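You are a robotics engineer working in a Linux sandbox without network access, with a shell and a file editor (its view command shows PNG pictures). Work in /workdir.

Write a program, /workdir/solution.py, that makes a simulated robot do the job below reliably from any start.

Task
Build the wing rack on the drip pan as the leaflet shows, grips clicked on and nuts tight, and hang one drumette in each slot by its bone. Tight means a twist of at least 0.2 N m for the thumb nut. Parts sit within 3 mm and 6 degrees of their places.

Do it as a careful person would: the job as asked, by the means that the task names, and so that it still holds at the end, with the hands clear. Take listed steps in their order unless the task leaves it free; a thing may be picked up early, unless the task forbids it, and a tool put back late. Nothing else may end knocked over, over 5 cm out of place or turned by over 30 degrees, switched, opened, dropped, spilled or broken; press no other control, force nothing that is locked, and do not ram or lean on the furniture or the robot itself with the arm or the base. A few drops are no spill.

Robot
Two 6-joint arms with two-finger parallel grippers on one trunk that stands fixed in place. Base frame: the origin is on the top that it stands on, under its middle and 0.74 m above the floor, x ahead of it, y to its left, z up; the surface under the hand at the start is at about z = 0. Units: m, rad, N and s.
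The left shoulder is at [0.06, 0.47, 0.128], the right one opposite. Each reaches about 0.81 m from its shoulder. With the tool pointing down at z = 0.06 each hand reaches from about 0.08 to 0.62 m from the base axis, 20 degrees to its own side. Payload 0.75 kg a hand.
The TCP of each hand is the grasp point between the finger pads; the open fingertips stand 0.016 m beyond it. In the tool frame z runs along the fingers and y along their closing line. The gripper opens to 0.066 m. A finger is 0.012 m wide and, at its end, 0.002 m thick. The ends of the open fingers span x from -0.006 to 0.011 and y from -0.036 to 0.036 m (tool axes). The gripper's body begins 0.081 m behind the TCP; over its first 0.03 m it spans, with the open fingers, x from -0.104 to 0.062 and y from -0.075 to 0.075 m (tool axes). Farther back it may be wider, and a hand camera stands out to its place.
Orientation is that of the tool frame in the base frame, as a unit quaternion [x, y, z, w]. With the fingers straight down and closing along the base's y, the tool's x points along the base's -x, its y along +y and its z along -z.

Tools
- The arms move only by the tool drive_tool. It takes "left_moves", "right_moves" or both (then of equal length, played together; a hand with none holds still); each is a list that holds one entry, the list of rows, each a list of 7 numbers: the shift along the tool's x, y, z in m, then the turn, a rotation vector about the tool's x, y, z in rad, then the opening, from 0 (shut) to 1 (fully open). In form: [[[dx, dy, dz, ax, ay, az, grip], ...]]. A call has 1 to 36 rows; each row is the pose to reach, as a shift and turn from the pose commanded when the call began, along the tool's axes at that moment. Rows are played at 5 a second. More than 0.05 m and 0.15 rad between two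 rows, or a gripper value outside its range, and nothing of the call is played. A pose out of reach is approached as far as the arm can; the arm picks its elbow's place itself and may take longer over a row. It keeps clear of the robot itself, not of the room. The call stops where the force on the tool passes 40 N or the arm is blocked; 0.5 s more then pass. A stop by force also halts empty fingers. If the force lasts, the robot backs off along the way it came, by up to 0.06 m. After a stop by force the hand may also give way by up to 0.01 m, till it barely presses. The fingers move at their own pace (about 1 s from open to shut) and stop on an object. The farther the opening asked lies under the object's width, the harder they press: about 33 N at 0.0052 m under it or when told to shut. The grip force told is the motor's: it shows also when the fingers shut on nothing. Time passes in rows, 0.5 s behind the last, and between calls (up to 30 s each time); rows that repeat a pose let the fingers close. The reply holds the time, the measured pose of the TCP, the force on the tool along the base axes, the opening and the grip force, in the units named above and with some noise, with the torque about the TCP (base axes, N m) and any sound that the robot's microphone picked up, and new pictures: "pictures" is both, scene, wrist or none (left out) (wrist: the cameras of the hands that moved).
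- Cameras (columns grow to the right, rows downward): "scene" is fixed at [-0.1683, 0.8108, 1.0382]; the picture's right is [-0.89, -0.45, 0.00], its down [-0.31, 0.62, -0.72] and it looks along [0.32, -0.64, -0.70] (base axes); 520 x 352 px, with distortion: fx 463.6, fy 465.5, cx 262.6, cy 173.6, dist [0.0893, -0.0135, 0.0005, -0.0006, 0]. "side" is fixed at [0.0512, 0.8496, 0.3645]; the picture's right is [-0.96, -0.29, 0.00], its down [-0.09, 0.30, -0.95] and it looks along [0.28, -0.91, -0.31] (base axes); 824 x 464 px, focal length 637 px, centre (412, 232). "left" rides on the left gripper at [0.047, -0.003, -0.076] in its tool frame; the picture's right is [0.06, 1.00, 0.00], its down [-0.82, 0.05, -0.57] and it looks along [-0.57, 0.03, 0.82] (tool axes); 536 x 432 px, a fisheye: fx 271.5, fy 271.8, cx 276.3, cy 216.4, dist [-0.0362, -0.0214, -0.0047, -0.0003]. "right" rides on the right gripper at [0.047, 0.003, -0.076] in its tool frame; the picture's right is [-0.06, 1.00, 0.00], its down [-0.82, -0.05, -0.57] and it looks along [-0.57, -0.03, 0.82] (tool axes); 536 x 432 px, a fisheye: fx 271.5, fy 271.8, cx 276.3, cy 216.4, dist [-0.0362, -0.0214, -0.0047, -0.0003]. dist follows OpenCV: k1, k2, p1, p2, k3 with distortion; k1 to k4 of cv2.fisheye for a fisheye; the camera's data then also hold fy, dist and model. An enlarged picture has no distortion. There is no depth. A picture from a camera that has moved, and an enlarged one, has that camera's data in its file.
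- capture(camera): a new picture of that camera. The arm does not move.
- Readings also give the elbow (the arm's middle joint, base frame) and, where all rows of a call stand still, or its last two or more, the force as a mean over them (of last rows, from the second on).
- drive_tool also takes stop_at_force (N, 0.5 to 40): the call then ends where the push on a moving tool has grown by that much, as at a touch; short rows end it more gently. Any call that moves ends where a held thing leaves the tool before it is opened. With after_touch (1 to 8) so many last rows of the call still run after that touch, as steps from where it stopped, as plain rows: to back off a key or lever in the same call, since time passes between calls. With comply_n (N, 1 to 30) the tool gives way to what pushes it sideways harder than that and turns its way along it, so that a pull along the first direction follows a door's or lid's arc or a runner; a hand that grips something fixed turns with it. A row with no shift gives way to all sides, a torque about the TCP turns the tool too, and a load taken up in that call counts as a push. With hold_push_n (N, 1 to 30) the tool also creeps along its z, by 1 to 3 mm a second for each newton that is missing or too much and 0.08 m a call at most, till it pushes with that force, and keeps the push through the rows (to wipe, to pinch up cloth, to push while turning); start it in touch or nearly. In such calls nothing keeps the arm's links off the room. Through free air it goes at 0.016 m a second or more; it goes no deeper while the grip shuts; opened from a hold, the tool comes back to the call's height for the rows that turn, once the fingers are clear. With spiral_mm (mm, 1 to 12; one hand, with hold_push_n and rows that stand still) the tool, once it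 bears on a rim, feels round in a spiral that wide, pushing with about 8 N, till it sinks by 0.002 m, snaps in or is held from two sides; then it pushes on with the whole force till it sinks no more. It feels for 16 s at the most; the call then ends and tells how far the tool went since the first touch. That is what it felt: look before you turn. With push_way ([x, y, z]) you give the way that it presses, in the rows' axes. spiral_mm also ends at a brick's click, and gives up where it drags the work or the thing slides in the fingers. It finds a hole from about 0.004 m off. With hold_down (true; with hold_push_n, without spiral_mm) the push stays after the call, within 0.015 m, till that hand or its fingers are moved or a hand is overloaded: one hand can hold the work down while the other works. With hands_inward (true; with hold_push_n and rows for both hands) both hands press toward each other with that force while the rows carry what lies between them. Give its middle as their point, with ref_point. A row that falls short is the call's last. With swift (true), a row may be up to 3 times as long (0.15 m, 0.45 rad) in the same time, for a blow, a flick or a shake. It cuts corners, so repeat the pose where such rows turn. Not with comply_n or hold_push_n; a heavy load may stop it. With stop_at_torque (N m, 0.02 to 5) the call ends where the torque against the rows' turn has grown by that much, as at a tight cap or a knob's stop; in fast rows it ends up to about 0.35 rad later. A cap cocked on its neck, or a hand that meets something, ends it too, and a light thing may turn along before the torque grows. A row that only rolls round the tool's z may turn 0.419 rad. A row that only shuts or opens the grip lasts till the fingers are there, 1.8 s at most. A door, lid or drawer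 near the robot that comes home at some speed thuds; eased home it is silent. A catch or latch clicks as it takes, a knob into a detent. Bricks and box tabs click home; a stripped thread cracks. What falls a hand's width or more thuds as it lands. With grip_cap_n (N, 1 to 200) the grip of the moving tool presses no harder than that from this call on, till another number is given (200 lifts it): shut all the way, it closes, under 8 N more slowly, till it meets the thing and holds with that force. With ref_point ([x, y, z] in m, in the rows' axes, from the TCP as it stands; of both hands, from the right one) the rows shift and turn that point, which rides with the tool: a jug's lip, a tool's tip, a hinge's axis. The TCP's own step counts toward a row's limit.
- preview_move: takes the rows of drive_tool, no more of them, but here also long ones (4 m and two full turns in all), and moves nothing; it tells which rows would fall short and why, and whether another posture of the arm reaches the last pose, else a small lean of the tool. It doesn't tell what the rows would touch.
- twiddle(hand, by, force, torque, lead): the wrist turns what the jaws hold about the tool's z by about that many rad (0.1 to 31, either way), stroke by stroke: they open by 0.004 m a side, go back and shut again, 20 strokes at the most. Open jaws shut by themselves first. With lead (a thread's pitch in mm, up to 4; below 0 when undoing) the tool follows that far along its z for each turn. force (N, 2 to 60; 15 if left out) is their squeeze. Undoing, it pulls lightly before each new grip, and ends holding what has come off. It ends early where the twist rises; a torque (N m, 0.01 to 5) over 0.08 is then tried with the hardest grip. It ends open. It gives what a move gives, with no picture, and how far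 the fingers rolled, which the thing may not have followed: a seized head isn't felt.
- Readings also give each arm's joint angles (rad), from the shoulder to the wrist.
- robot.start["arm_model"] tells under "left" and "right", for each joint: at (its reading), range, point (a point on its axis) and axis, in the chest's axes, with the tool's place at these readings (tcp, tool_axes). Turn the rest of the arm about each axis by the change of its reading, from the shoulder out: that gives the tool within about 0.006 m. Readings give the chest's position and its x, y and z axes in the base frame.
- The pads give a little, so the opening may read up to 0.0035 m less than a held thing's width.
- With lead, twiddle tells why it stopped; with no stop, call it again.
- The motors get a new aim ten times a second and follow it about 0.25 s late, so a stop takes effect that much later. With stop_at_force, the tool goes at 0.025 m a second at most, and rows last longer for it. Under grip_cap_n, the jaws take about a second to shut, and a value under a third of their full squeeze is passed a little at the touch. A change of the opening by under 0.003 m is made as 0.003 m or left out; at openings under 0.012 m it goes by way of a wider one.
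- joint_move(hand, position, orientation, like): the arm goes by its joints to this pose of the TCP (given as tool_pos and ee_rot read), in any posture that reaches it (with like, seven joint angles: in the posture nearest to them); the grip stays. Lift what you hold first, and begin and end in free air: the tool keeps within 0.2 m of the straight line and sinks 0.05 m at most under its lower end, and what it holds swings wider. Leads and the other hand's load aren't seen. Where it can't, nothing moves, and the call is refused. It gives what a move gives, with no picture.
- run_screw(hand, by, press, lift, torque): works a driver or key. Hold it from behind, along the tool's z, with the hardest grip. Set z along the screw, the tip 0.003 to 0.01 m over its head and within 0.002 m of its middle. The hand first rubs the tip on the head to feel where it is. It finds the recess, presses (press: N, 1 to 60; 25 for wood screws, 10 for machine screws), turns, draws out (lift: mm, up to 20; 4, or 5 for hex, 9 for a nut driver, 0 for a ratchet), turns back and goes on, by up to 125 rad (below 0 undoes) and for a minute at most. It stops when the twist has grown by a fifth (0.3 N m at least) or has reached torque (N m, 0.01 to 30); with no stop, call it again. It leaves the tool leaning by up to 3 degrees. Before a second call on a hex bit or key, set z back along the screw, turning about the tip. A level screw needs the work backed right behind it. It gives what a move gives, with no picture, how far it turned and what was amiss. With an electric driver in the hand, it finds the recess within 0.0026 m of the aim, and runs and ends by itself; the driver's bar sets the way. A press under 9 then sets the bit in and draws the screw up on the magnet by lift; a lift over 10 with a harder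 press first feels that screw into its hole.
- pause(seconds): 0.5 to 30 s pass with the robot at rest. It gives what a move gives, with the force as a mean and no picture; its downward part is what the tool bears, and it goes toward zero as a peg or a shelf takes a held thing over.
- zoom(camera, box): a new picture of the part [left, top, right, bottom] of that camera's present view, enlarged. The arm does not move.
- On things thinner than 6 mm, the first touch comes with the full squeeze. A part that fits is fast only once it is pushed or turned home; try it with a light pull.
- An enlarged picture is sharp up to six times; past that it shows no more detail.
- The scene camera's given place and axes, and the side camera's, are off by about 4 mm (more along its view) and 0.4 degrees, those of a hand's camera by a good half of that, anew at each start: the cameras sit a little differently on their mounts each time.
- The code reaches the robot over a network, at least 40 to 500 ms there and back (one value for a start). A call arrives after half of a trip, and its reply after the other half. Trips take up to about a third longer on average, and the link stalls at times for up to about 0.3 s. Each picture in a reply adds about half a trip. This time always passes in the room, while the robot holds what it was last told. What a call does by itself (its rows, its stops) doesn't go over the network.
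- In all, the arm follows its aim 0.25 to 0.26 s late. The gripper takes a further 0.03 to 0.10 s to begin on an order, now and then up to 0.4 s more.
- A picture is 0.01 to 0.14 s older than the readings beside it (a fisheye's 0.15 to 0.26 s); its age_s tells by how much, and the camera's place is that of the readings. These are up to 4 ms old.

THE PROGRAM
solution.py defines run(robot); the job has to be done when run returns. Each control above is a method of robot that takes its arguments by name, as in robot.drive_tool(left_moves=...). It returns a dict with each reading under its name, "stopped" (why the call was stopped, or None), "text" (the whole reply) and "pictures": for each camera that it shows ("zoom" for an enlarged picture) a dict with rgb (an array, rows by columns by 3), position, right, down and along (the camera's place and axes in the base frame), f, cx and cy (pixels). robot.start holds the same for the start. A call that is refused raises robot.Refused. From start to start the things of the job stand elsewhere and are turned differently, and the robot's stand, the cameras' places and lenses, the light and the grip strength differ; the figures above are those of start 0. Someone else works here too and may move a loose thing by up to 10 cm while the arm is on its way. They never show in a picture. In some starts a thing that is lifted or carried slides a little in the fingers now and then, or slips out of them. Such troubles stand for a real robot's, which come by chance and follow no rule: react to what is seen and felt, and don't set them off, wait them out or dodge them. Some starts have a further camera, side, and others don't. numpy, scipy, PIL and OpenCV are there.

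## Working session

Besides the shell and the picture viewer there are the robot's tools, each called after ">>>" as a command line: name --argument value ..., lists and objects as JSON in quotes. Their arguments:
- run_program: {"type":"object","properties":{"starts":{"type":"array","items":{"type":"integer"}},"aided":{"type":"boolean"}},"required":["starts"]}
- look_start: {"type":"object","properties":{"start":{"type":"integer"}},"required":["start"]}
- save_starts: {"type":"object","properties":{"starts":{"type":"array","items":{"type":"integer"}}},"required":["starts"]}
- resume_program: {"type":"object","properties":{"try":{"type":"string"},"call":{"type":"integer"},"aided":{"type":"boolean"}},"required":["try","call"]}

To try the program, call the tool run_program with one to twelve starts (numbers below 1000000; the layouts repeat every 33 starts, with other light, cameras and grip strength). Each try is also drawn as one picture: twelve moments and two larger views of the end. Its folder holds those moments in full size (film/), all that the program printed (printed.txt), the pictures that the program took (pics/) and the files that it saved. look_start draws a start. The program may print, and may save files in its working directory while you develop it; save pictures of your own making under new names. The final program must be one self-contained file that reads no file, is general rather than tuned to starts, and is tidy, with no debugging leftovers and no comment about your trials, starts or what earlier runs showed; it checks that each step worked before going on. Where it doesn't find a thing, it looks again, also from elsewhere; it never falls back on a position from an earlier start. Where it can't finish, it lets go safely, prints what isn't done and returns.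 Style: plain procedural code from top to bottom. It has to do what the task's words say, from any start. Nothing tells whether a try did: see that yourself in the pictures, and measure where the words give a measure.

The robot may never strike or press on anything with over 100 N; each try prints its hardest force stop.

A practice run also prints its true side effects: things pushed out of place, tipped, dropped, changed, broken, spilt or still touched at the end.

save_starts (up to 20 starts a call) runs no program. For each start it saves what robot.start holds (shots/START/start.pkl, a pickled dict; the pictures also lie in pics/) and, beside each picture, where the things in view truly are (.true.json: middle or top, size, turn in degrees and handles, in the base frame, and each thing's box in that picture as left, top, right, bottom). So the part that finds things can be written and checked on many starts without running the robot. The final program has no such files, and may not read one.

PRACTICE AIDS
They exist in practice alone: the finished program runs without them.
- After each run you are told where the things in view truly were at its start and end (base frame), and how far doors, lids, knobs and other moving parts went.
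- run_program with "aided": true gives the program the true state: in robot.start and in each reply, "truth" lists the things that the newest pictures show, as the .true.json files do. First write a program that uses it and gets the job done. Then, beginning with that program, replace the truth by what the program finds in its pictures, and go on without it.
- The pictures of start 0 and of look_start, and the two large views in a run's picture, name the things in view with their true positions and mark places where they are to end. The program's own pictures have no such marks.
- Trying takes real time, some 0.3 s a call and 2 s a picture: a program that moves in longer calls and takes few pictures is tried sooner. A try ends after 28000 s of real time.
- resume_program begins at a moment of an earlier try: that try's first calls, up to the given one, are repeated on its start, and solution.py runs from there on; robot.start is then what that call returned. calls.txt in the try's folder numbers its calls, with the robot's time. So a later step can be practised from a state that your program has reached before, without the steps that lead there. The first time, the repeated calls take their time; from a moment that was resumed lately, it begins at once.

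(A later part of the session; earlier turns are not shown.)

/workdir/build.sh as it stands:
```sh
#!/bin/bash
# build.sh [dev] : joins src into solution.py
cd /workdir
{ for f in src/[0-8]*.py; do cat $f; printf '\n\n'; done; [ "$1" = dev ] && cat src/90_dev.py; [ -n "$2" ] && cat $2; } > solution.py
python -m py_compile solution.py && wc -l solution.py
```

```bash
cd /workdir && cat src/50_find.py
```

```text
# ---------------------------------------------------------------- finding things

CELL = 2.5 * MM
TABLE = np.stack(np.meshgrid(np.arange(-0.1, 0.72, CELL), np.arange(-0.7, 0.7, CELL), 0.0, indexing="ij"), -1)[:, :, 0]


def free_of_hands(view):
    """Which pixels show the table and its things, rather than the robot, the rack, the leaflet or the lens's rim."""
    if "free" not in view:
        height, width = view["image"].shape[:2]
        pixels = np.stack(np.meshgrid(np.arange(2, width, 4), np.arange(2, height, 4)), -1)
        pos, rot = eye(view)
        rays = to_rays(view["lens"], pixels.reshape(-1, 2)) @ rot.T
        ends = pos + rays * ((pos[2] - 0.022) / np.maximum(-rays[:, [2]], 0.1))
        solids = [solid for solid in blockers(view) if solid[0] is None or solid[0]["name"] == "leaflet" or solid[0]["seat"]]
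        free = ~hidden(ends, pos, solids).reshape(pixels.shape[:2]) & in_picture(view, pixels)
        view["free"] = cv2.resize(cv2.erode(free.astype(np.float32), np.ones((3, 3))), (width, height))
    return view["free"]


def colours(view):
    """Lightness, redness and blueness of every pixel, as logarithms."""
    logs = np.log(view["image"] + 8)
    return np.dstack([logs[..., 1], logs[..., 0] - logs[..., 1], logs[..., 2] - logs[..., 1]])


def learn_table_colour(view):
    usable = colours(view)[(free_of_hands(view) > 0.5) & (view["image"].max(2) < 250)]
    ARM[view["hand"]]["table"].append(np.median(usable[usable[:, 0] > np.percentile(usable[:, 0], 65)], axis=0))


def tint_of(name, view):
    """How much each pixel looks like this kind, by its colour relative to the bare table."""
    relative = colours(view) - np.median(ARM[view["hand"]]["table"], axis=0)
    return TINTS[name](*np.moveaxis(relative, 2, 0)).astype(np.float32)


TINTS = dict(
    pan=lambda light, red, blue: ramp(light, -0.2, -0.5) * ramp(blue - red, -0.05, 0.1),
    grip=lambda light, red, blue: ramp(red, 0.45, 0.7) * ramp(red + blue, 0.25, 0.5),
    nut=lambda light, red, blue: ramp(light, -0.7, -1.1) * ramp(red - blue, 0.45, 0.25),
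    drumette=lambda light, red, blue: ramp(red, 0.2, 0.35) * ramp(red + blue, -0.25, -0.1) * ramp(red + blue, 0.5, 0.3))
BLOTS = dict(pan=(10, 154, 84, 24), grip=(14, 32, 9, 8), nut=(14, 11, 11, 8), drumette=(27, 14, 14, 12))


def sight_weights(view, height):
    """How well the view shows each cell of the table's grid at this height, and at which pixel."""
    points, camera = TABLE + height * UP, eye(view)
    pixels = project(view, points, camera)
    way = camera[0] - points
    distance = np.linalg.norm(way, axis=2)
    weight = (way[..., 2] / distance).clip(0) ** 4 / np.maximum(distance / 0.3, 0.7)
    return (weight * (sample(free_of_hands(view), pixels) > 0.5) * in_picture(view, pixels)).astype(np.float32), pixels


def peaks(score, kinds, count, apart):
    """The best cells of a score map, as (score, position, which kind of pattern scored there)."""
    score, found = score.copy(), []
    for _ in range(count):
        at = np.unravel_index(score.argmax(), score.shape)
        found.append((score[at], TABLE[at], kinds[at]))
        score[np.linalg.norm(TABLE - TABLE[at], axis=2) < apart] = -1
    return found


def blot_scores(name, views, yaws):
    """For each cell, how well a blot of this thing's colour and size fits there, and at which of the yaws."""
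    height, length, width, border = np.array(BLOTS[name]) * MM
    total, weights = 0, 0.03
    for view in views:
        weight, pixels = sight_weights(view, height)
        total, weights = total + weight * (2 * sample(tint_of(name, view), pixels) - 1), weights + weight
    half = int((np.hypot(length, width) + border) / CELL) + 1
    grid, scores = np.stack(np.mgrid[-half:half + 1, -half:half + 1], -1) * CELL, []
    for yaw in yaws:
        outside = (np.abs(grid @ spin(yaw)[:2, :2]) - (length, width)).max(2)
        core, rim = outside < 0, (outside > CELL) & (outside < CELL + border)
        pattern = 0.6 * core / core.sum() - 0.4 * rim / rim.sum()
        scores.append(cv2.filter2D(total / weights, -1, pattern.astype(np.float32), borderType=cv2.BORDER_CONSTANT))
    return np.max(scores, 0), np.argmax(scores, 0)


def slopes_at(view, pixels):
    """How fast the logarithm of each colour changes to the right and downward at these pixels."""
    if "slopes" not in view:
        logs = cv2.GaussianBlur(np.log(view["image"] + 12), (0, 0), 0.8)
        view["slopes"] = [cv2.Sobel(logs, -1, dx, 1 - dx, scale=1000).astype(np.int16) for dx in (1, 0)]
    return [sample(slope, pixels) / np.float32(8000) for slope in view["slopes"]]


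def outline_scores(shape, views, poses, allowed):
    """For each allowed cell, how well this shape's edges show if it is there, and at which of the poses."""
    block, sights = 14, [sight_weights(view, poses[0][0][2] + 0.02)[0] for view in views]
    best, best_pose = np.full(allowed.shape, -1.0), np.zeros(allowed.shape, int)
    for i, j in np.unique(np.argwhere(allowed) // block, axis=0) * block:
        cells = np.s_[i:i + block, j:j + block]
        ranking = np.argsort([-sight[cells].mean() for sight in sights])
        for number, (shift, rot) in enumerate(poses):
            places = TABLE[cells].reshape(-1, 3) + shift
            probe = dict(shape=shape, value=(places.mean(0), rot), hand=None)
            total, count = 0, 20
            for view in (views[k] for k in ranking[:4]):
                own, _, normals, cues = expected_edges(view, probe, solids_of(probe, probe["value"], shape))
                if len(own):
                    pick = np.linspace(0, len(own) - 1, min(len(own), 70)).astype(int)
                    pixels = project(view, places[:, None] + own[pick] @ rot.T)
                    seen = sample(free_of_hands(view), pixels) * in_picture(view, pixels)
                    (dx, dy), (nx, ny) = slopes_at(view, pixels), normals[pick].T[..., None]
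                    across, along = dx * nx + dy * ny, np.abs(dx * ny - dy * nx).mean(2)
                    across = np.where(cues[pick].any(1), (across * cues[pick]).sum(2), np.abs(across).mean(2)).clip(0)
                    total, count = total + (seen * (across - along) / (across + along + 0.03)).sum(1), count + seen.sum(1)
            score = (total / count + np.zeros(len(places))).reshape(best[cells].shape)
            best_pose[cells] = np.where(score > best[cells], number, best_pose[cells])
            best[cells] = np.maximum(score, best[cells])
    return best, best_pose


def area(x, y):
    return (TABLE[..., 0] > x[0]) & (TABLE[..., 0] < x[1]) & (TABLE[..., 1] > y[0]) & (TABLE[..., 1] < y[1])


def around(point, radius):
    return np.linalg.norm(TABLE - flat(point), axis=2) < radius


EVERYWHERE = area((-0.07, 0.69), (-0.68, 0.68))
# half sizes of the patch round each kind in which no other thing's middle can stand
FOOTPRINTS = dict(pan=(160, 92), grip=(36, 14), cup=(26, 26), post=(20, 20), plate=(150, 52), nut=(18, 18),
                  drumette=(26, 26), leaflet=(112, 220))
# per kind: the height it stands at, how unsure that, its lean and yaw are, its yaws, its least score and share of edges
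STANDING = dict(pan=(0, 0.2, 0.1, 4, range(-40, 41, 4), 0.5, 0.3), leaflet=(-3, 1, 0.3, 0.5, [0], 0.25, 0.4),
                grip=(5, 4, 4, 6, range(0, 180, 10), 0.55, 0.33), cup=(0, 0.5, 0.2, 0, [0], 0.25, 0.33),
                post=(8, 1, 0.7, 5, [0], 0.15, 0.36), plate=(20, 1.5, 0.3, 2, range(-12, 13, 4), 0.25, 0.4),
                nut=(5, 4, 3, 0, [0], 0.4, 0.4), drumette=(5, 1.5, 1.5, 10, [0], 0.2, 0.3))
# per kind: the tilts at which it may lie or lean, and in what steps to try the direction
LYING = dict(nut=((40, 65, 90, 180), 45), cup=((18, 90, 180), 45), post=((90,), 15), drumette=((97,), 20), plate=((0,), 8))
FALLEN = spread(5, 3, 10, 9)


def postures(name, yaw):
    """The orientations, other than the usual one, in which a kind may come to rest."""
    if name == "grip":
        return [spin(yaw) @ turn([roll * DEG, 0, 0]) for roll in (90, -90, 30, -30, 60, -60, 180)]
    tilts, step = LYING.get(name, ((), 1))
    return [tilted(toward * DEG, tilt * DEG) for tilt in tilts for toward in range(0, {0: 180, 180: 1}.get(tilt, 360), step)]


def unclaimed(thing):
    """The cells where this thing may be, given where the others are."""
    free = EVERYWHERE.copy()
    for (pos, _), shape in FIXTURES[:3]:
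        free &= np.linalg.norm(TABLE - pos, axis=2) > shape["bulk"][:, 0].max() + 0.008
    for one in THINGS:
        if one is not thing and one["value"] is not None and not one["hand"] and not one["seat"]:
            if one["name"] != "pan" or thing["name"] in ("cup", "nut") and not thing["plan"]:
                middle = spot_on(one, 0.1) if one["name"] == "leaflet" else middle_of(one)
                free &= (np.abs((TABLE - middle) @ spin(heading(one)))[..., :2] > np.array(FOOTPRINTS[one["name"]]) * MM).any(2)
    return free


def best_views(views, point, count):
    def worth(view):
        camera = eye(view)
        pixels = project(view, point + 0.025 * np.array([[1, 0, 0], [-1, 0, 0], [0, 1, 0], [0, -1, 0], [0, 0, 1]]), camera)
        seen = sample(free_of_hands(view), pixels[None])[0] * in_picture(view, pixels)
        return seen.mean() ** 2 * unit(camera[0] - point)[2] / norm(camera[0] - point)
    return [view for view in sorted(views, key=worth, reverse=True)[:count] if worth(view) > 0]


def spot(things, views, region, fallen=False):
    """Find things of one kind in these views, upright or else fallen. Returns those that were not found."""
    name, missing = things[0]["name"], list(things)
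    height, z, lean, turned, yaws, least_score, least_share = STANDING[name]
    level = (4 if fallen else height) * MM * UP
    sigma = FALLEN if fallen else spread(25 if name == "pan" else 5, z, turned, lean)
    for thing in things:
        thing.update(value=None, hand=None, shape=SHAPES[name], lost=False, inspected=not fallen and name not in ("grip", "cup", "nut"))
    allowed, yaws = region & unclaimed(things[0]), np.array(yaws) * DEG
    if name in BLOTS:
        score, best = blot_scores(name, views, yaws)
        patterns = [postures(name, yaw) if fallen else [spin(yaw)] for yaw in yaws]
    else:
        patterns = [[rot] for rot in (postures(name, 0) if fallen else map(spin, yaws))]
        score, best = outline_scores(SHAPES[name], views, [resting(SHAPES[name], rot, level) for rot, in patterns], allowed)

    def guesses_at(pos, number):
        return [(resting(SHAPES[name], rot, pos + level), sigma) for rot in patterns[number]]

    def share_at(pos, number):
        set_thing(missing[0], *guesses_at(pos, number)[0])
        share = match(best_views(views, pos + 0.02 * UP, 3), missing[:1])[0]["share"]
        missing[0]["value"] = None
        return share

    places = [peak for peak in peaks(np.where(allowed, score, -1), best, len(things) + 3, 0.026) if peak[0] > least_score]
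    if name not in BLOTS:
        places.sort(key=lambda peak: -peak[0] - share_at(*peak[1:]))
    for _, pos, number in places:
        if missing and unclaimed(missing[0])[tuple(((pos - TABLE[0, 0])[:2] / CELL).round().astype(int))]:
            if fit_best(best_views(views, pos + 0.02 * UP, 3), missing[:1], guesses_at(pos, number), need=least_share):
                missing.pop(0)
            else:
                missing[0]["value"] = None
    return missing


def looks_right(view, thing):
    """Whether a thing's colour shows where it is believed to be."""
    if thing["name"] not in ("grip", "nut"):
        return True
    height, length, width, _ = np.array(BLOTS[thing["name"]]) * MM
    points = np.array([spot_on(thing, x * length, y * width, height) for x in (-0.7, -0.35, 0.35, 0.7) for y in (-0.5, 0, 0.5)])
    pixels, solids = project(view, points), [solid for solid in blockers(view) if solid[0] is not thing]
    seen = in_picture(view, pixels) & ~hidden(points, eye(view)[0], solids)
    return seen.sum() < 3 or sample(tint_of(thing["name"], view), pixels[None])[0, seen].mean() > 0.4


def outline_of(thing, low=-1.0, high=1.0):
    pos, rot = pose_of(thing)
    points = thing["shape"]["bulk"]
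    return points[(points[:, 2] > low) & (points[:, 2] < high)] @ rot.T + pos


def look_from(hand, point, yaw, distance=0.3, pitch=0.0, off=10 * DEG):
    """A picture of this point, from farther away if the hand would come near something."""
    things = surroundings(hand)
    for extra in np.arange(0, 0.2, 0.02):
        pose = within_reach(hand, viewpoint(hand, np.array(point, float), yaw, distance + extra, pitch, off))
        if clearance(pose, FULL_OPENING, things, enough=0.05) > 0.04:
            break
    travel(hand, pose)
    return wide_view(hand)


def face_anew(thing, earlier):
    """Bring a free hand's camera to where it sees a thing well, and from another side than in the earlier views."""
    middle, points = middle_of(thing), outline_of(thing)[::3]
    ways = [(view["hand"], unit(flat(eye(view)[0] - middle))) for view in earlier]
    solids = [solid for one in THINGS if one is not thing and one["value"] is not None
              for solid in solids_of(one, pose_of(one), one["shape"])]
    options = []
    for hand, yaw, pitch, far in product(HANDS, ALL_ROUND, (-5, 10, 25), (0, 0.04, 0.1)):
        pose = viewpoint(hand, middle, yaw * DEG, 0.125 + thing["shape"]["size"] + far, pitch * DEG, 20 * DEG)
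        camera = compose(pose, ARM[hand]["mount"]["value"])[0]
        alike = sum(6 * max(unit(flat(camera - middle)) @ way, 0) ** 2 + (hand != used) for used, way in ways)
        if not held_by(hand):
            cost = posture_cost(hand, pose, FULL_OPENING) + alike + 20 * far + 0.5 * (pitch < 0)
            options.append(dict(cost=cost, hand=hand, pose=pose, camera=camera))
    best = cheapest(options, lambda option: 8 * hidden(points, option["camera"], solids).mean() + 20 * ramp(
        clearance(option["pose"], FULL_OPENING, surroundings(option["hand"], alone=True)), 0.025, 0.01), 20)
    if not best:
        raise Trouble(f"no camera gets a good view of the {thing['name']}")
    park(other(best["hand"]))
    ARM[best["hand"]]["grip"] = 1.0
    travel(best["hand"], best["pose"])
    return best["hand"]


def guesses_for(thing):
    """The ways in which a thing may rest where it was last seen, upright first."""
    name, shape, pose = thing["name"], thing["shape"], thing["value"]
    _, z, lean, turned = STANDING[name][:4]
    point = flat(middle_of(thing)) + max(lowest_of(pose, shape), 0.002) * UP
    upright = resting(shape, spin(heading(thing)), point)
    return ([(upright, spread(4, z, turned, 0.3)), (pose, FALLEN)]
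            + [(resting(shape, rot, point), FALLEN) for rot in postures(name, heading(thing))])


def straighten(thing):
    """A round thing's own yaw means nothing: choose it so that its y axis is level."""
    pos, rot = thing["value"]
    if thing["name"] in ("cup", "nut", "drumette") and tilt_of(rot) > 3 * DEG:
        thing.update(value=(pos, tilted(bearing(rot[:, 2]), tilt_of(rot))), shape=SHAPES[thing["name"]])


def inspect(thing):
    """See from two sides how a thing stands or lies."""
    views = []
    for _ in range(2):
        views.append(close_view(face_anew(thing, views), outline_of(thing), 25))
    if not fit_best(views, [thing], guesses_for(thing), sure=1 if thing["name"] == "grip" else 0.55):
        raise lose(thing)
    straighten(thing)
    note("inspected", thing["name"], thing["value"][0] * 1000, "lean", turn_onto(UP, thing["value"][1][:, 2]) / DEG, "low", lowest_of(thing["value"], thing["shape"]) * 1000)
    thing["inspected"] = True


def calibrate(hand):
    """Learn this arm's joint offsets from views of the pan from several sides. Returns the views."""
    pan, toward, views, good = named("pan")[0], -90 * DEG * side_of(hand), [], 0
    for yaw, pitch, distance, along, across in CALIBRATION_VIEWS * 2:
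        centre = np.array([0.33, 0, 0]) if pan["value"] is None else pan["value"][0]
        views.append(look_from(hand, centre + [along, across * side_of(hand), 0], yaw * toward, distance, pitch * DEG))
        learn_table_colour(views[-1])
        if pan["value"] is not None and fit(views[-1:], [pan], 0.3) or not spot([pan], views[-1:], area((0.1, 0.6), (-0.3, 0.3))):
            good += 1
        if good == len(CALIBRATION_VIEWS):
            return views
    raise Trouble("the pan is not to be seen")


CALIBRATION_VIEWS = [(0.5, 0, 0.33, -0.03, 0.03), (0.9, 15, 0.26, -0.04, 0.03), (1.7, 0, 0.24, 0.0, 0.05),
                     (1.2, 25, 0.2, 0.08, 0.02), (0.0, 15, 0.24, 0.0, 0.05), (-0.6, -10, 0.24, -0.08, 0.05),
                     (0.6, -15, 0.2, -0.1, 0.04), (0.2, 20, 0.27, 0.03, 0.03)]
SURVEY_VIEWS = [(0.47, 0.24, 0, 15), (0.33, 0.25, 0, 0), (0.18, 0.22, 0, 0), (0.03, 0.2, 0, 0), (0.3, 0.38, -90, 0), (0.42, 0.42, 0, 0)]


def survey():
    """Calibrate both arms and find what is to be seen from above."""
    views, pan = [], named("pan")[0]
    for hand in HANDS:
        park(hand)
    for hand in ("right", "left"):
        views += calibrate(hand)
        for x, y, yaw, pitch in SURVEY_VIEWS:
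            views.append(look_from(hand, (x, y * side_of(hand), 0), yaw * side_of(hand) * DEG, 0.32, pitch * DEG))
            fit(views[-1:], [pan])
        park(hand)
    x, y, _ = pan["value"][0]
    for name, region in (("leaflet", area((x + 0.14, x + 0.34), (y - 0.12, y + 0.12))), ("grip", EVERYWHERE), ("drumette", EVERYWHERE),
                         ("plate", area((0.15, 0.5), (y + 0.12, y + 0.32))), ("post", area((0.15, 0.62), (y - 0.33, y - 0.1))),
                         ("nut", EVERYWHERE), ("cup", EVERYWHERE)):
        for view in views:
            view.pop("free", None)
        missing = spot(named(name), views, region)
        if missing and name in ("grip", "nut"):
            spot(missing, views, region, fallen=True)
        note(name, "missing", len(missing), [(t["value"][0] * 1000, round(heading(t) / DEG)) for t in named(name) if t["value"] is not None])
    for thing in THINGS:
        if thing["value"] is None and thing["name"] in ("plate", "post"):
            find_again(thing)
        thing["home"] = thing["value"]
    near, far = sorted((post["value"][0] for post in named("post")), key=lambda pos: pos[0])
    FIXTURES.append((((near + far) / 2, spin(bearing(far - near))), SHAPES["board"]))
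    FIXTURES.append((named("plate")[0]["value"], SHAPES["rest"]))
    for side in (1, -1):
        points = np.array([flat(one["value"][0]) for one in named("drumette") if one["value"] and one["value"][0][1] * side > 0])
        if len(points) == 6 and np.linalg.norm(points - points.mean(0), axis=1).max() < 0.085:
            along = np.linalg.svd(points - points.mean(0))[2][0]
            FIXTURES.append(((points.mean(0), spin(bearing(along))), SHAPES["tray"]))
    return True


def views_round(centre):
    """Pictures from above of the table round this point, one after the other."""
    hand = min(HANDS, key=lambda hand: norm(centre - shoulder(hand)) + (held_by(hand) is not None))
    park(other(hand))
    ARM[hand]["grip"] = 1.0
    yaw = bearing(centre - shoulder(hand))
    for ahead, swing in ((0.03, 0), (-0.06, 0), (0, 1.3), (0, -1.3)):
        yield look_from(hand, centre + spin(yaw) @ [ahead, 0, 0], yaw + swing, 0.28, 10 * DEG)


def views_all_over():
    for hand in HANDS:
        park(other(hand))
        for x, y, yaw, pitch in SURVEY_VIEWS + [(0.38, 0.03, -60, 15), (0.15, 0.03, -60, 0)]:
            target = np.array([x, y * side_of(hand), 0]) + RANDOM.uniform(-0.03, 0.03, 3) * [1, 1, 0]
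            yield look_from(hand, target, yaw * side_of(hand) * DEG, 0.32, pitch * DEG)


def find_again(thing):
    """Search for a thing round the place where it was last, then all over the table."""
    def found(views, region):
        return not spot([thing], views, region) or len(views) > 3 and not spot([thing], views, region, fallen=True)

    if thing["value"] is not None:
        centre, views = flat(middle_of(thing)), []
        for view in views_round(centre):
            views.append(view)
            if len(views) > 1 and found(views, around(centre, 0.14)):
                return
    if not found(list(views_all_over()), EVERYWHERE):
        raise Trouble(f"a {thing['name']} is not to be seen")
```

```bash
cd /workdir && cat src/30_vision.py && cat sm.py lg.sh && ls runs | tail -15
```

```text
# ---------------------------------------------------------------- fitting shapes to pictures

SHAKE = spread(0.3, 0.4, 0.08, 0.12)   # what the calibrated arm model misses from one pose to the next


def make_view(hand, picture):
    """A picture with what is needed to compare it with the beliefs."""
    arm = ARM[hand]
    joints = {h: read_joints(h) for h in HANDS}
    joints[hand] = solve_joints(hand, compose(camera_pose(picture), inverse(arm["given_mount"])), joints[hand])
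    lens = {key: picture[key] for key in arm["lens"] if key in picture}
    image = cv2.GaussianBlur(picture["rgb"].astype(np.float32), (0, 0), 0.7)
    return dict(hand=hand, lens=lens, image=image, joints=joints, opening={h: opening(h) for h in HANDS})


def locate(estimate, view, hand):
    """An estimate's pose when the view was taken, and a list of (estimate, twists) that move it."""
    if not hand:
        return estimate["value"], [(estimate, twists_of(estimate["value"][0], np.eye(3)))]
    offsets = ARM[hand]["offsets"]
    pos, rot, axes, points = forward(hand, view["joints"][hand] + offsets["value"])
    moves = [(offsets, jacobian(axes, points, np.zeros(3)))]
    if hand == view["hand"] and "shake" in view:
        moves.append((view["shake"], twists_of(pos, np.eye(3))))
        pos, rot = nudged((pos, rot), view["shake"]["value"])
    pose = compose((pos, rot), estimate["value"])
    return pose, moves + [(estimate, twists_of(pose[0], rot))]


def eye(view):
    return locate(ARM[view["hand"]]["mount"], view, view["hand"])[0]


def project(view, points, camera=None):
    pos, rot = camera or eye(view)
    return to_pixels(view["lens"], (points - pos) @ rot)


def solids_of(thing, pose, shape):
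    """A shape's solids in the base frame, as (thing, planes, middle, radius)."""
    found = []
    for planes, (middle, radius) in zip(shape["solids"], shape["balls"]):
        normals = planes[:, :3] @ pose[1].T
        found.append((thing, np.c_[normals, planes[:, 3] - normals @ pose[0]], pose[0] + pose[1] @ middle, radius))
    return found


def blockers(view):
    """The convex solids that may hide something in this view."""
    placed = [(thing, locate(thing, view, thing["hand"])[0], thing["shape"]) for thing in THINGS if thing["value"] is not None]
    for hand in HANDS:
        pose = forward(hand, view["joints"][hand] + ARM[hand]["offsets"]["value"])[:2]
        placed.append((None, pose, fingers_shape(round(view["opening"][hand] / MM))))
        if hand != view["hand"]:
            placed.append((None, pose, HAND_BODY))
    return [solid for one in placed + [(None, *fixture) for fixture in FIXTURES] for solid in solids_of(*one)]


def hidden(points, camera, solids, owner=None):
    result = np.zeros(len(points), bool)
    if not solids:
        return result
    middles, radii = np.array([solid[2] for solid in solids]) - camera, np.array([solid[3] for solid in solids])
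    near = (middles ** 2).sum(1) - (unit(points - camera) @ middles.T).clip(0) ** 2 < radii ** 2
    for k in np.flatnonzero(near.any(0)):
        (thing, planes), some = solids[k][:2], points[near[:, k]]
        outside = some @ planes[:, :3].T + planes[:, 3] + (0.5 * MM if owner and thing is owner else -0.7 * MM)
        rate = (camera - some) @ planes[:, :3].T
        at = -outside / np.where(np.abs(rate) < 1e-12, 1e-12, rate)
        enter = np.where(rate < 0, at, 0).max(1).clip(0, None)
        leave = np.where(rate >= 0, at, 1).min(1).clip(None, 1)
        result[near[:, k]] |= enter < leave
    return result


def in_picture(view, pixels, margin=4):
    height, width = view["image"].shape[:2]
    inside = ((pixels > margin) & (pixels < [width - 1 - margin, height - 1 - margin])).all(-1)
    if view["lens"].get("model") == "fisheye":
        inside &= np.hypot(pixels[..., 0] - view["lens"]["cx"], pixels[..., 1] - view["lens"]["cy"]) < 255
    return inside


def expected_edges(view, thing, solids):
    """The edge points of a thing that should show: its own coordinates, pixels, normals and colour cues."""
    edges = thing["shape"]["edges"]
    pos, rot = locate(thing, view, thing["hand"])[0]
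    camera = eye(view)
    sight = unit((camera[0] - pos) @ rot - edges[:, POINT])
    side, cap = (sight * edges[:, SIDE]).sum(1), (sight * edges[:, CAP]).sum(1)
    outline = side * cap < 0
    shows = np.where(edges[:, KIND] == SMOOTH, outline, np.maximum(side, cap) > 0.05)
    if view["lens"]["f"] < 400:
        shows &= edges[:, FINE] == 0
    edges, outline = edges[shows], outline[shows]
    outward = unit(np.cross(edges[:, ALONG], sight[shows])) * np.sign(cap[shows])[:, None]
    own = edges[:, POINT] + edges[:, [RADIUS]] * outward
    points = own @ rot.T + pos
    pixels = project(view, points, camera)
    along = project(view, points + 1e-4 * edges[:, ALONG] @ rot.T, camera) - pixels
    normals = unit(along[:, ::-1] * [-1, 1])
    away = project(view, points + 1e-4 * outward @ rot.T, camera) - pixels
    normals *= np.sign((away * normals).sum(1))[:, None]
    keep = in_picture(view, pixels) & (np.abs((sight[shows] * edges[:, ALONG]).sum(1)) < 0.97)
    keep[keep] = ~hidden(points[keep], camera[0], solids, thing)
    cues = edges[:, CUE] * (outline | (edges[:, KIND] == MARKED))[:, None]
    return own[keep], pixels[keep], normals[keep], cues[keep]


def sample(image, pixels):
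    pixels = pixels.astype(np.float32)
    return cv2.remap(image, pixels[..., 0], pixels[..., 1], cv2.INTER_LINEAR, borderMode=cv2.BORDER_REPLICATE)


def edge_peaks(view, pixels, normals, cues, span):
    """Strength and exact place of the edges found along each normal, within span pixels."""
    steps = np.arange(-span - 2, span + 3)
    line = pixels[:, None] + steps[None, :, None] * normals[:, None]
    along = (normals[:, ::-1] * [-1, 1])[:, None]
    profile = sum(sample(view["image"], line + k * along) for k in (-2.6, -1.3, 0, 1.3, 2.6)) / 5
    window = np.ones((1, 9), np.uint8)
    level = cv2.dilate(profile, window) + cv2.erode(profile, window) + 24
    slope = (profile[:, 2:] - profile[:, :-2]) / level[:, 1:-1]
    score = np.where(cues.any(1)[:, None], (slope * cues[:, None]).sum(2), np.sqrt((slope ** 2).mean(2)))
    before, here, after = score[:, :-2], score[:, 1:-1], score[:, 2:]
    strength = np.where((here >= before) & (here > after) & (here > 0.012), here / (np.abs(here) + 0.04), 0)
    return strength, steps[2:-2] + np.clip(0.5 * (before - after) / (before - 2 * here + after - 1e-9), -0.5, 0.5)


def best_shift(slopes, strength, centre, weight):
    """Annealed random search for the step, in standard deviations, that lays most points on edges."""
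    count, size = strength.shape
    _, gains, ways = np.linalg.svd(slopes / np.sqrt(count), full_matrices=False)
    used = max(1, min(10, int((gains > 0.4).sum())))
    gains, ways = gains[:used], ways[:used]
    moves, centre = (ways @ slopes.T).astype(np.float32), ways @ centre
    tries = centre + RANDOM.standard_normal((2400, used))
    tries[0] = 0
    width = max(1.0, norm(gains) / 3)
    for width in list(np.geomspace(width, 0.9, int(np.log(width / 0.9) * 4) + 3)) + [0.9]:
        table = np.zeros(strength.shape, np.float32)
        for k in range(-int(2.5 * width), int(2.5 * width) + 1):
            table = np.maximum(table, np.roll(strength, k, 1) * np.float32(np.exp(-0.5 * (k / width) ** 2)))
        table[:, [0, -1]] = 0
        at = np.clip((tries.astype(np.float32) @ moves + size / 2).astype(np.int32), 0, size - 1)
        score = table.ravel()[at + np.arange(count) * size] @ weight - 0.5 * ((tries - centre) ** 2).sum(1)
        best = tries[np.argsort(-score)[:70]]
        scatter = RANDOM.standard_normal((70 * 13, used)) / np.sqrt(4 + used * (gains / width) ** 2)
        tries = np.vstack([best, np.repeat(best, 13, 0) + scatter * RANDOM.uniform(0.3, 1.5, (70 * 13, 1))])
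    return best[0] @ ways


def compare(views, things, solids, columns):
    """For each view and thing: the expected edges, and how far each moves with every estimated number."""
    found = []
    for view, blocking in zip(views, solids):
        camera, camera_moves = locate(ARM[view["hand"]]["mount"], view, view["hand"])
        for number, thing in enumerate(things):
            own, pixels, normals, cues = expected_edges(view, thing, blocking)
            if not len(own):
                continue
            (pos, rot), moves = locate(thing, view, thing["hand"])
            points = own @ rot.T + pos
            rate = np.stack([((project(view, points + 1e-5 * axis, camera) - pixels) * normals).sum(1) * 1e5
                             for axis in np.eye(3)], 1)
            twists = np.zeros((6, len(BELIEF["cov"])))
            for sign, movers in ((1, moves), (-1, camera_moves)):
                for estimate, twist in movers:
                    twists[:, estimate["index"]] += sign * twist
            slopes = np.c_[rate, np.cross(points, rate)] @ twists[:, columns]
            found.append(dict(view=view, number=number, pixels=pixels, normals=normals, cues=cues, slopes=slopes))
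    return found


def match(views, things, need=np.inf):
    """Lay things on the edges in these views. The beliefs change only if each has its needed share of edges found.

    Returns for each thing that share, the number of edge points that should show, and its pose.
    """
    kept = len(BELIEF["estimates"]), len(BELIEF["cov"])
    shakes = {}
    for view in views:
        key = view["hand"], tuple(view["joints"][view["hand"]].round(3))
        view["shake"] = shakes[key] = shakes.get(key) or new_estimate(SHAKE, value=np.zeros(6))
    hands = sorted({view["hand"] for view in views} | {thing["hand"] for thing in things if thing["hand"]})
    active = list(things) + list(shakes.values()) + [ARM[hand][part] for hand in hands for part in ("offsets", "mount")]
    columns = np.concatenate([estimate["index"] for estimate in active])
    before = [estimate["value"] for estimate in active]
    root = np.linalg.cholesky(BELIEF["cov"][np.ix_(columns, columns)])
    shift, information = np.zeros(len(columns)), np.eye(len(columns))
    shares, counts = np.zeros(len(things)), np.zeros(len(things))
    for width in (None, None, 2.0, 1.3, 1.0):
        if width != 1.3:
            solids = [blockers(view) for view in views]
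        found = compare(views, things, solids, columns)
        if not found:
            break
        slopes = np.vstack([item["slopes"] for item in found]) @ root
        number = np.concatenate([np.full(len(item["pixels"]), item["number"]) for item in found])
        reach = np.percentile(np.linalg.norm(slopes, axis=1), 80)
        span = 5 if width else int(np.clip(3 * reach, 6, 70))
        peaks = [edge_peaks(item["view"], item["pixels"], item["normals"], item["cues"], span) for item in found]
        strength, place = (np.vstack(part) for part in zip(*peaks))
        counts = np.bincount(number, minlength=len(things))
        if width is None:
            weight = np.minimum(0.4, 50 / counts[number]).astype(np.float32)
            shift = shift + best_shift(slopes, strength, -shift, weight)
        else:
            step, rows = np.zeros(len(columns)), np.arange(len(slopes))
            for _ in range(3):
                near = strength * np.exp(-0.5 * ((place - (slopes @ step)[:, None]) / width) ** 2)
                pick = near.argmax(1)
                weight = near[rows, pick] * np.minimum(2.0, 150 / counts[number])
                information = np.eye(len(columns)) + slopes.T @ (slopes * weight[:, None])
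                step = np.linalg.solve(information, slopes.T @ (weight * place[rows, pick]) - shift)
            shift = shift + step
            shares = np.bincount(number, near[rows, pick], len(things)) / np.maximum(counts, 25)
        steps = np.split(root @ shift, np.cumsum([len(estimate["index"]) for estimate in active]))
        for estimate, value, step in zip(active, before, steps):
            estimate["value"] = nudged(value, step)
    results = [dict(share=share, count=count, pose=thing["value"]) for thing, share, count in zip(things, shares, counts)]
    for estimate, value in zip(active, before):
        estimate["value"] = value
    if (shares >= need).all():
        gain = np.linalg.solve(root, BELIEF["cov"][columns]).T
        for estimate in BELIEF["estimates"]:
            if estimate["value"] is not None:
                estimate["value"] = nudged(estimate["value"], gain[estimate["index"]] @ shift)
        BELIEF["cov"] = BELIEF["cov"] - gain @ (np.eye(len(columns)) - np.linalg.inv(information)) @ gain.T
    for view in views:
        del view["shake"]
    del BELIEF["estimates"][kept[0]:]
    BELIEF["cov"] = BELIEF["cov"][:kept[1], :kept[1]].copy()
    return results


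def need_of(thing):
    return 0.29 if thing["name"] == "drumette" else 0.38


def fit(views, things, need=None):
    """Tells whether all the things were found where they are believed to be; if so, the beliefs are made exact."""
    needs = np.array([need or need_of(thing) for thing in things])
    return all(result["share"] >= least for result, least in zip(match(views, things, needs), needs))


def fit_best(views, things, guesses, sure=1.0, need=None):
    """Fit with that guess (pose, sigma) for the first thing which shows best. The first guess is the likeliest.

    No more are tried after the second once one has a sure share of its edges found.
    """
    thing, tried = things[0], []
    for pose, sigma in guesses if len(guesses) > 1 else ():
        set_thing(thing, pose, sigma, thing["hand"])
        result = match(views, things)[0]
        tried.append(dict(result, guess=(result["pose"] if tried else pose, sigma),
                          evidence=(result["share"] - (0.29 if tried else 0.25)) * result["count"]))
        if len(tried) > 1 and max(one["share"] for one in tried) > sure:
            break
    best = max(tried, key=lambda one: (one["share"] > (need or need_of(thing)), one["evidence"]), default=dict(guess=guesses[0]))
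    if tried: note("best", thing["name"], [one is best for one in tried].index(True), "of", len(tried), "first", tried[0]["share"], round(tried[0]["evidence"]), "top", [(k, float(round(tried[k]["share"], 2)), round(tried[k]["evidence"])) for k in np.argsort([-one["evidence"] for one in tried])[:3].tolist()])
    set_thing(thing, *best["guess"], thing["hand"])
    if fit(views, things, need):
        return True
    set_thing(thing, *guesses[0], thing["hand"])
    return False
# sm.py batch : one compact summary per run
import sys,glob,re
import numpy as np
def vec(s): return np.array([float(x) for x in s.split()])
for d in sorted(glob.glob(f'/workdir/runs/{sys.argv[1]}*')):
    L=open(d+'/log.txt').read().split('\n'); n=int(d.split('start')[-1])
    out=[]; step=None; info={}
    for l in L:
        w=l.split()
        if len(w)<3: continue
        if w[2]=='STEP': step=' '.join(w[3:]); info[step]=dict(t=float(w[1]),take=0,enter=0,jig=0,tw=[],snap=0,seat=[],tr=[],rej=0,hang=0)
        if step is None: continue
        I=info[step]
        if w[2]=='take': I['take']+=1; I['force']=float(re.search(r'force ([\d.]+)',l).group(1))
        if w[2]=='enter': I['enter']+=1
        if w[2]=='jiggled': I['jig']+=1
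        if w[2]=='hang' and w[3]=='in': I['hang']+=1
        if w[2]=='twists': I['tw'].append(re.search(r'\[(.*?)\]',l).group(1).replace('.','').strip())
        if 'snap' in l: I['snap']+=1
        if w[2]=='seated': I['seat'].append([vec(x) for x in re.findall(r'\[(.*?)\]',l)])
        if w[2]=='TROUBLE': I['tr'].append(' '.join(w[3:]))
        if 'REJECTED' in l and not step.startswith('find'): I['rej']+=1
    s=f'{n}(L{n%33}) F{info.get("grip 1",{}).get("force",0):.0f} '
    for k,I in info.items():
        if k.startswith(('find','last')) and not I['take'] and not I['tr']: continue
        if 'drumette' in k and I['take']==1 and I['hang']==1 and not I['tr'] and not I['rej']: continue
        s+=f"{k.replace('drumette','d').replace('drawing the pan into reach','pan').replace('steam ','').replace(' ','')}:t{I['take']}"+(f"e{I['enter']}" if I['enter'] else '')+('J'*I['jig'])+('S'*I['snap'])+('R'*I['rej'])+(f"h{I['hang']}" if I['hang'] else '')+(' tw['+'|'.join(I['tw'])+']' if I['tw'] else '')+(' !'+'!'.join(I['tr']) if I['tr'] else '')+' '
    last=np.array([I['seat'][-1][0] for k,I in info.items() if k.startswith('last') and I['seat']])
    if len(last): s+=f' | last max {np.abs(last).max(0)}'
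    print(s, re.search(r'real [\d]+',L[-3]).group(0) if 'real' in L[-3] else '')
#!/bin/bash
# lg.sh run from to [width]: compact log
awk -v a=$2 -v b=$3 '$1+0>=a && $1+0<=b && $1 ~ /^[0-9]+$/' runs/$1*/log.txt | grep -v -e " state " -e " either " -e " stroke " | sed -e 's/  */ /g' -e 's/\[ /[/g' -e 's/ \]/]/g' -e "s/'//g" | cut -c1-${4:-170}
034_start132
034_start138
035_start132
036_start132
037_start133
037_start134
037_start135
037_start136
037_start137
037_start139
037_start148
037_start149
037_start150
037_start156
off0
```

```bash
cd /workdir && cat src/20_shapes.py
```

```text
# ---------------------------------------------------------------- shapes of the parts
# A shape is a table of edge points and a list of convex solids. Sizes are written in mm.
# Each edge point lies between two faces, its side and its cap; its cue tells how the colour
# changes from the cap outward.

POINT, ALONG, SIDE, CAP, CUE = (slice(k, k + 3) for k in range(0, 15, 3))
RADIUS, KIND, FINE = 15, 16, 17
SHARP, SMOOTH, MARKED = 0, 1, 2   # cue only as an outline; shows only as an outline; cue from any side
ANY, DARKER, BRIGHTER = (0, 0, 0), (-0.4, -0.4, -0.2), (0.4, 0.4, 0.2)
WARMER, GREENER, LESS_RED = (1.6, 0, -1.0), (0, 0.8, 0.2), (-1.0, 1.0, 0)


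def edge_points(points, side, cap, cue=ANY, radius=0.0, kind=SHARP, fine=False):
    side, cap = (unit(np.broadcast_to(normal, np.shape(points))) for normal in (side, cap))
    rest = np.tile([*cue, radius * MM, kind, fine], (len(points), 1))
    return np.hstack([(points - radius * (side + cap)) * MM, unit(np.cross(cap, side)), side, cap, rest])


def line(a, b, side, cap, step, **style):
    a, b = np.array(a, float), np.array(b, float)
    count = max(1, round(norm(b - a) / step))
    return edge_points(a + (np.arange(count)[:, None] + 0.5) / count * (b - a), side, cap, **style)


def outward_and_up(pair, outward):
    return pair[0] * outward + pair[1] * UP


def loop(corners, z, step, side=(1, 0), cap=(0, 1), closed=True, **style):
    """A level polygon, counterclockwise; side and cap are given as (outward, upward)."""
    corners = np.c_[corners, np.full(len(corners), z)]
    pairs = list(zip(corners, np.roll(corners, -1, 0)))[:None if closed else -1]
    return np.vstack([line(a, b, *(outward_and_up(face, unit(np.cross(b - a, UP))) for face in (side, cap)),
                           step, **style) for a, b in pairs])


def circle(r, z, count, side=(1, 0), cap=(0, 1), **style):
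    angles = (np.arange(count) + 0.5) / count * 2 * np.pi
    outward = np.c_[np.cos(angles), np.sin(angles), np.zeros(count)]
    return edge_points(r * outward + z * UP, outward_and_up(side, outward), outward_and_up(cap, outward), **style)


def rectangle(x, y, corner=0.0):
    signs = ((1, -1), (1, 1), (-1, 1), (-1, -1))
    arcs = np.linspace(-np.pi / 2, 0, 5 if corner else 1)
    return [(sx * (x - corner) + corner * np.cos(a + k * np.pi / 2), sy * (y - corner) + corner * np.sin(a + k * np.pi / 2))
            for k, (sx, sy) in enumerate(signs) for a in arcs]


def prism(corners, *heights):
    return np.array([(x, y, z) for x, y in corners for z in heights], float)


def lathe(profile, count=32):
    angles = np.arange(count) / count * 2 * np.pi
    return np.array([(r * np.cos(a), r * np.sin(a), z) for r, z in profile for a in angles])


def body_edges(points, step, sharp=True, **style):
    """The edges of the convex body round these points."""
    hull, rows = ConvexHull(points), []
    for face, others in enumerate(hull.neighbors):
        for other in others[others > face]:
            side, cap = hull.equations[face, :3], hull.equations[other, :3]
            if side @ cap < 0.99999:
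                a, b = points[np.intersect1d(hull.simplices[face], hull.simplices[other])]
                rows.append(line(a, b, side, cap, step, kind=SHARP if sharp and side @ cap < 0.5 else SMOOTH, **style))
    return np.vstack(rows)


def shifted(edges, shift=(0, 0, 0), angle=0.0):
    edges = edges.copy()
    edges[:, :12] = (edges[:, :12].reshape(-1, 4, 3) @ spin(angle).T).reshape(-1, 12)
    edges[:, POINT] += np.array(shift) * MM
    return edges


def both_ends(edges):
    edges = np.vstack(edges)
    return np.vstack([edges, shifted(edges, angle=np.pi)])


def make_shape(edges, bodies=()):
    """bulk holds a few points all over the shape, for judging clearances; corners its outermost ones."""
    edges = np.vstack(edges)
    bodies = [np.array(body) * MM for body in bodies]
    solids = [np.unique(ConvexHull(body).equations.round(7), axis=0) for body in bodies]
    balls = [(body.mean(0), np.linalg.norm(body - body.mean(0), axis=1).max() + MM) for body in bodies]
    points = np.vstack(bodies + [edges[:, POINT]])
    bulk = points[np.unique((points / (5 * MM)).round(), axis=0, return_index=True)[1]]
    return dict(edges=edges, solids=solids, balls=balls, bulk=bulk, size=np.linalg.norm(bulk, axis=1).max(),
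                corners=points[ConvexHull(points).vertices], middle=bulk[:, 2].mean() * UP)


def lowest_of(pose, shape):
    return pose[0][2] + (shape["corners"] @ pose[1][2]).min()


def resting(shape, rot, point):
    """The pose in which a shape, turned so, rests on this point's level with its middle over it."""
    return point - flat(rot @ shape["middle"]) - lowest_of((np.zeros(3), rot), shape) * UP, rot


def square(half):
    return rectangle(half, half)


def box(x, y, z):
    return np.array([(a, b, c) for a in x for b in y for c in z], float)


SOCKET_X, SOCKET_TOP, RIB_Y, RIB_TOP, TAB_TOP, RING_TOP, PAN_FLOOR = 136.0, 38.0, 98.0, 26.5, 15.6, 12.3, 4.0
GRIP_HEIGHT, CUP_HEIGHT, SHOULDER, STUD_TOP, NUT_HEIGHT = 18.0, 28.0, 106.0, 124.0, 17.0
PLATE_TOP, HANDLE_TOP, SLOT_PITCH, SLOT_END, SLOT_SEAT, PLATE_EDGE = 4.0, 20.0, 42.0, 24.0, 29.7, 51.0
KNOB_FOOT, KNOB_TOP, KNUCKLE = 67.5, 84.0, 68.3   # a drumette hangs on the plate at the height of its KNUCKLE
PLATE_FOOT, RACK_TOP = PAN_FLOOR + SHOULDER, PAN_FLOOR + SHOULDER + PLATE_TOP
INWARD, SLOPE_IN, UNDERSIDE = (-1, 0), (-1, 1), (0, -1)


def pan_shape():
    hole = dict(cue=DARKER, kind=MARKED, fine=True)
    socket = np.vstack([loop(square(12.45), SOCKET_TOP, 3), loop(square(9.86), SOCKET_TOP, 3, SLOPE_IN, fine=True),
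                        loop(square(8.3), SOCKET_TOP - 2.4, 3, INWARD, SLOPE_IN, **hole)])
    tab = loop([(36, 88), (36, 108), (-36, 108), (-36, 88)], TAB_TOP, 4, closed=False, cue=WARMER, radius=0.5, kind=SMOOTH)
    rib = np.vstack([loop(rectangle(24, 1), RIB_TOP, 4, (1, 1), fine=True),
                     loop(rectangle(24, 2), RIB_TOP - 1.5, 4, (1, 0), (1, 1), **hole)])
    edges = [loop(rectangle(154.6, 84.5, 14), 19.7, 6, cue=WARMER, radius=1, kind=SMOOTH),
             both_ends([shifted(socket, (SOCKET_X, 0, 0)), tab, shifted(rib, (0, RIB_Y, 0))]),
             circle(28.1, RING_TOP, 40, cue=DARKER, kind=MARKED), circle(25, RING_TOP, 40, SLOPE_IN, fine=True),
             circle(23.5, RING_TOP - 1.5, 40, INWARD, SLOPE_IN, **hole)]
    bodies = [prism(square(12.45), 0, SOCKET_TOP - 3) + (SOCKET_X, 0, 0), box((-35, 35), (84, 107), (12, TAB_TOP - 0.5))]
    return make_shape(edges, [body * (side, side, 1) for body in bodies for side in (1, -1)])


def grip_shape():
    body, cap, seam, rounded = rectangle(31, 9), rectangle(33, 9, 3.3), 10.5, dict(radius=3.1, kind=SMOOTH)
    corners = [line((x, y, 0), (x, y, seam), (x, 0, 0), (0, y, 0), 2, cue=LESS_RED) for x, y in body]
    return make_shape([loop(cap, GRIP_HEIGHT, 2, cue=LESS_RED, **rounded), loop(cap, seam, 2, cap=UNDERSIDE, **rounded),
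                       loop(body, seam, 2), loop(body, 0, 2, cap=UNDERSIDE, cue=LESS_RED), *corners],
                      [prism(rectangle(32, 8), seam + 1, GRIP_HEIGHT - 1), prism(body, 0, seam)])


def flanks(body, step, **style):
    """The outline of a round body's side."""
    edges = body_edges(body, step, **style)
    return edges[edges[:, KIND] == SMOOTH]


def cup_shape():
    wall = lathe([(22.5, 0), (22.5, CUP_HEIGHT)], 48)
    return make_shape([circle(22.5, CUP_HEIGHT, 60), circle(19.55, CUP_HEIGHT, 60, INWARD),
                       circle(22.5, 0, 60, cap=UNDERSIDE), flanks(wall, 3)], [wall])


def post_shape():
    shaft, stud = prism(square(8), 0, SHOULDER), lathe([(3, SHOULDER + 1), (3, STUD_TOP - 1), (2.1, STUD_TOP)], 16)
    corner = line([8, 8, 2], [8, 8, SHOULDER - 2], [1, 0, 0], [0, 1, 0], 3, radius=0.3, kind=SMOOTH)
    return make_shape([loop(square(8), SHOULDER, 1.5), loop(square(8), 0, 1.5, cap=UNDERSIDE),
                       body_edges(stud, 1.5, sharp=False), circle(2.1, STUD_TOP, 16, (1, 1), fine=True)]
                      + [shifted(corner, angle=k * np.pi / 2) for k in range(4)], [shaft, stud])


def nut_shape():
    head, collar = lathe([(13.1, 5.5), (13.1, NUT_HEIGHT)], 24), lathe([(7, 0), (7, 5.5)], 16)
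    hole = dict(cue=DARKER, kind=MARKED, fine=True)
    return make_shape([circle(13.1, NUT_HEIGHT, 48, cue=BRIGHTER), circle(13.1, 5.5, 48, cap=UNDERSIDE, cue=BRIGHTER),
                       flanks(head, 2, cue=BRIGHTER), circle(7, 0, 24, cap=UNDERSIDE), flanks(collar, 2),
                       circle(3.1, NUT_HEIGHT, 20, INWARD, **hole), circle(3.4, 0, 20, INWARD, UNDERSIDE, **hole)],
                      [head, collar])


def plate_shape():
    end, edge, mouth = 149, PLATE_EDGE, PLATE_EDGE - 7
    corners, teeth = [(end, SLOT_END), (end, mouth), (end - 5, edge)], [end]
    for x in (2.5 - np.arange(6)) * SLOT_PITCH:
        corners += [(x + 10.9, edge), (x + 5.9, mouth), (x + 5.9, SLOT_END),
                    (x - 5.9, SLOT_END), (x - 5.9, mouth), (x - 10.9, edge)]
        teeth += [x + 5.9, x - 5.9]
    corners += [(5 - end, edge), (-end, mouth), (-end, -SLOT_END)]
    hole = shifted(circle(4, PLATE_TOP, 20, INWARD, cue=DARKER, kind=MARKED), (SOCKET_X, 0, 0))
    bodies = [prism(rectangle(59.3, 2.4), 0, HANDLE_TOP), prism(rectangle(end, SLOT_END), 0, PLATE_TOP - 1)]
    bodies += [box(pair, (2 - edge, edge - 2), (0, PLATE_TOP - 1)) for pair in np.reshape(teeth + [-end], (-1, 2))]
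    return make_shape([both_ends([loop(corners, PLATE_TOP, 4, closed=False), hole]),
                       loop(rectangle(59.3, 2.4), HANDLE_TOP, 3.3)], bodies)


def drumette_shape(yaw=None):
    """Meat and knuckle are oval, their long axis at this yaw; without one, round."""
    def oval(rings, count):
        sizes = [((a + b) / 2, (a + b) / 2, z) if yaw is None else (a, b, z) for a, b, z in rings]
        return np.vstack([lathe([(1, 1)], count) * size for size in sizes]) @ spin(yaw or 0).T

    meat = oval([(10, 9.5, 0), (15.1, 13.7, 4.2), (17.2, 16, 10), (18.1, 16.8, 20), (16.1, 14.4, 31.5), (11.7, 11, 40.6), (6, 5.6, 48)], 20)
    knob = oval([(4.5, 4.5, KNOB_FOOT), (8.2, 8.3, 69.3), (9, 8.4, 71.3), (10, 8.2, 75), (9.4, 7.7, 80), (6.7, 5.5, 83.2), (2.5, 2, KNOB_TOP)], 24)
    neck = lathe([(4.7, 48), (4.3, KNOB_FOOT)], 16)
    return make_shape([body_edges(meat, 5, sharp=False, cue=GREENER), body_edges(neck, 2.5, sharp=False),
                       body_edges(knob, 1.5, sharp=False)], [meat, neck, knob])


def leaflet_shape():
    """The leaflet on its stand: its outline, its darkest drawing, and the walls behind and beside it."""
    face = np.vstack([loop(rectangle(152.5, 211), 0, 12, cue=DARKER),
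                      shifted(loop(rectangle(27.5, 49.5, 4), 0, 4, cue=BRIGHTER, kind=MARKED), (-107, -98.5, 0))])
    face = shifted(face, (152.5, 0, 0))
    face[:, :12] = (face[:, :12].reshape(-1, 4, 3) @ turn([0, -60 * DEG, 0]).T).reshape(-1, 12)
    stand = np.array([(x, y, z) for x, z in ((0, -3), (153, 262), (200, 262), (200, -3)) for y in (-211, 211)], float)
    return make_shape([shifted(face, (0, 0, 3))], [stand, box((200, 300), (-800, 800), (0, 700)), box((-700, 300), (-790, -690), (0, 700))])


def plain_shape(*bodies):
    """Something that only stands in the way."""
    return make_shape([body_edges(body, 12) for body in bodies], bodies)


@lru_cache(maxsize=None)
def fingers_shape(width):
    """Both fingers in the tool frame, at an opening in whole mm."""
    sections = ((16, (-2.1, 8), 1.5), (-38, (-19, 19), 25), (-60, (-27, 24), 32), (-81, (-22, 26), 36))
    finger = np.vstack([box(xs, (0, thickness), [z]) for z, xs, thickness in sections])
    knuckle = box((0, 26), (5, 30), (-46, -81))
    return plain_shape(*((body + (0, width / 2, 0)) * (1, side, 1) for body in (finger, knuckle) for side in (1, -1)))


HAND_BODY = plain_shape(box((-32, 26), (-76, 76), (-74, -110)), box((-105, -25), (-25, 25), (-90, -150)),
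                        box((20, 63), (-9, 9), (-65, -98)), lathe([(30, -110), (46, -140), (46, -230)], 8))
SHAPES = dict(pan=pan_shape(), grip=grip_shape(), cup=cup_shape(), post=post_shape(), plate=plate_shape(),
              nut=nut_shape(), drumette=drumette_shape(), leaflet=leaflet_shape(),
              board=plain_shape(box((-234, 66), (-54, 54), (-8, 0)), *(prism(square(13), 0, 20) + (x, 0, 0) for x in (-44, 44))),
              rest=plain_shape(box((-150, 150), (-54, 54), (-20, -1))), tray=plain_shape(prism(rectangle(109, 70, 15), 0, 11)))
OVAL_DRUMETTES = [drumette_shape(yaw * DEG) for yaw in range(0, 180, 30)]
PAN_BULK = plain_shape(box((-155, 155), (-85, 85), (0, 20)), box((-36, 36), (-108, 108), (12, 33)))
```

```bash
cd /workdir && ./build.sh dev && df -h /workdir | tail -1 && du -sh runs && free -m
```

```text
2433 solution.py
/dev/vda        252G  8.7G   73G  11% /
7.0G	runs
               total        used        free      shared  buff/cache   available
Mem:            3984         404        3415          13         427        3580
Swap:              0           0           0
```

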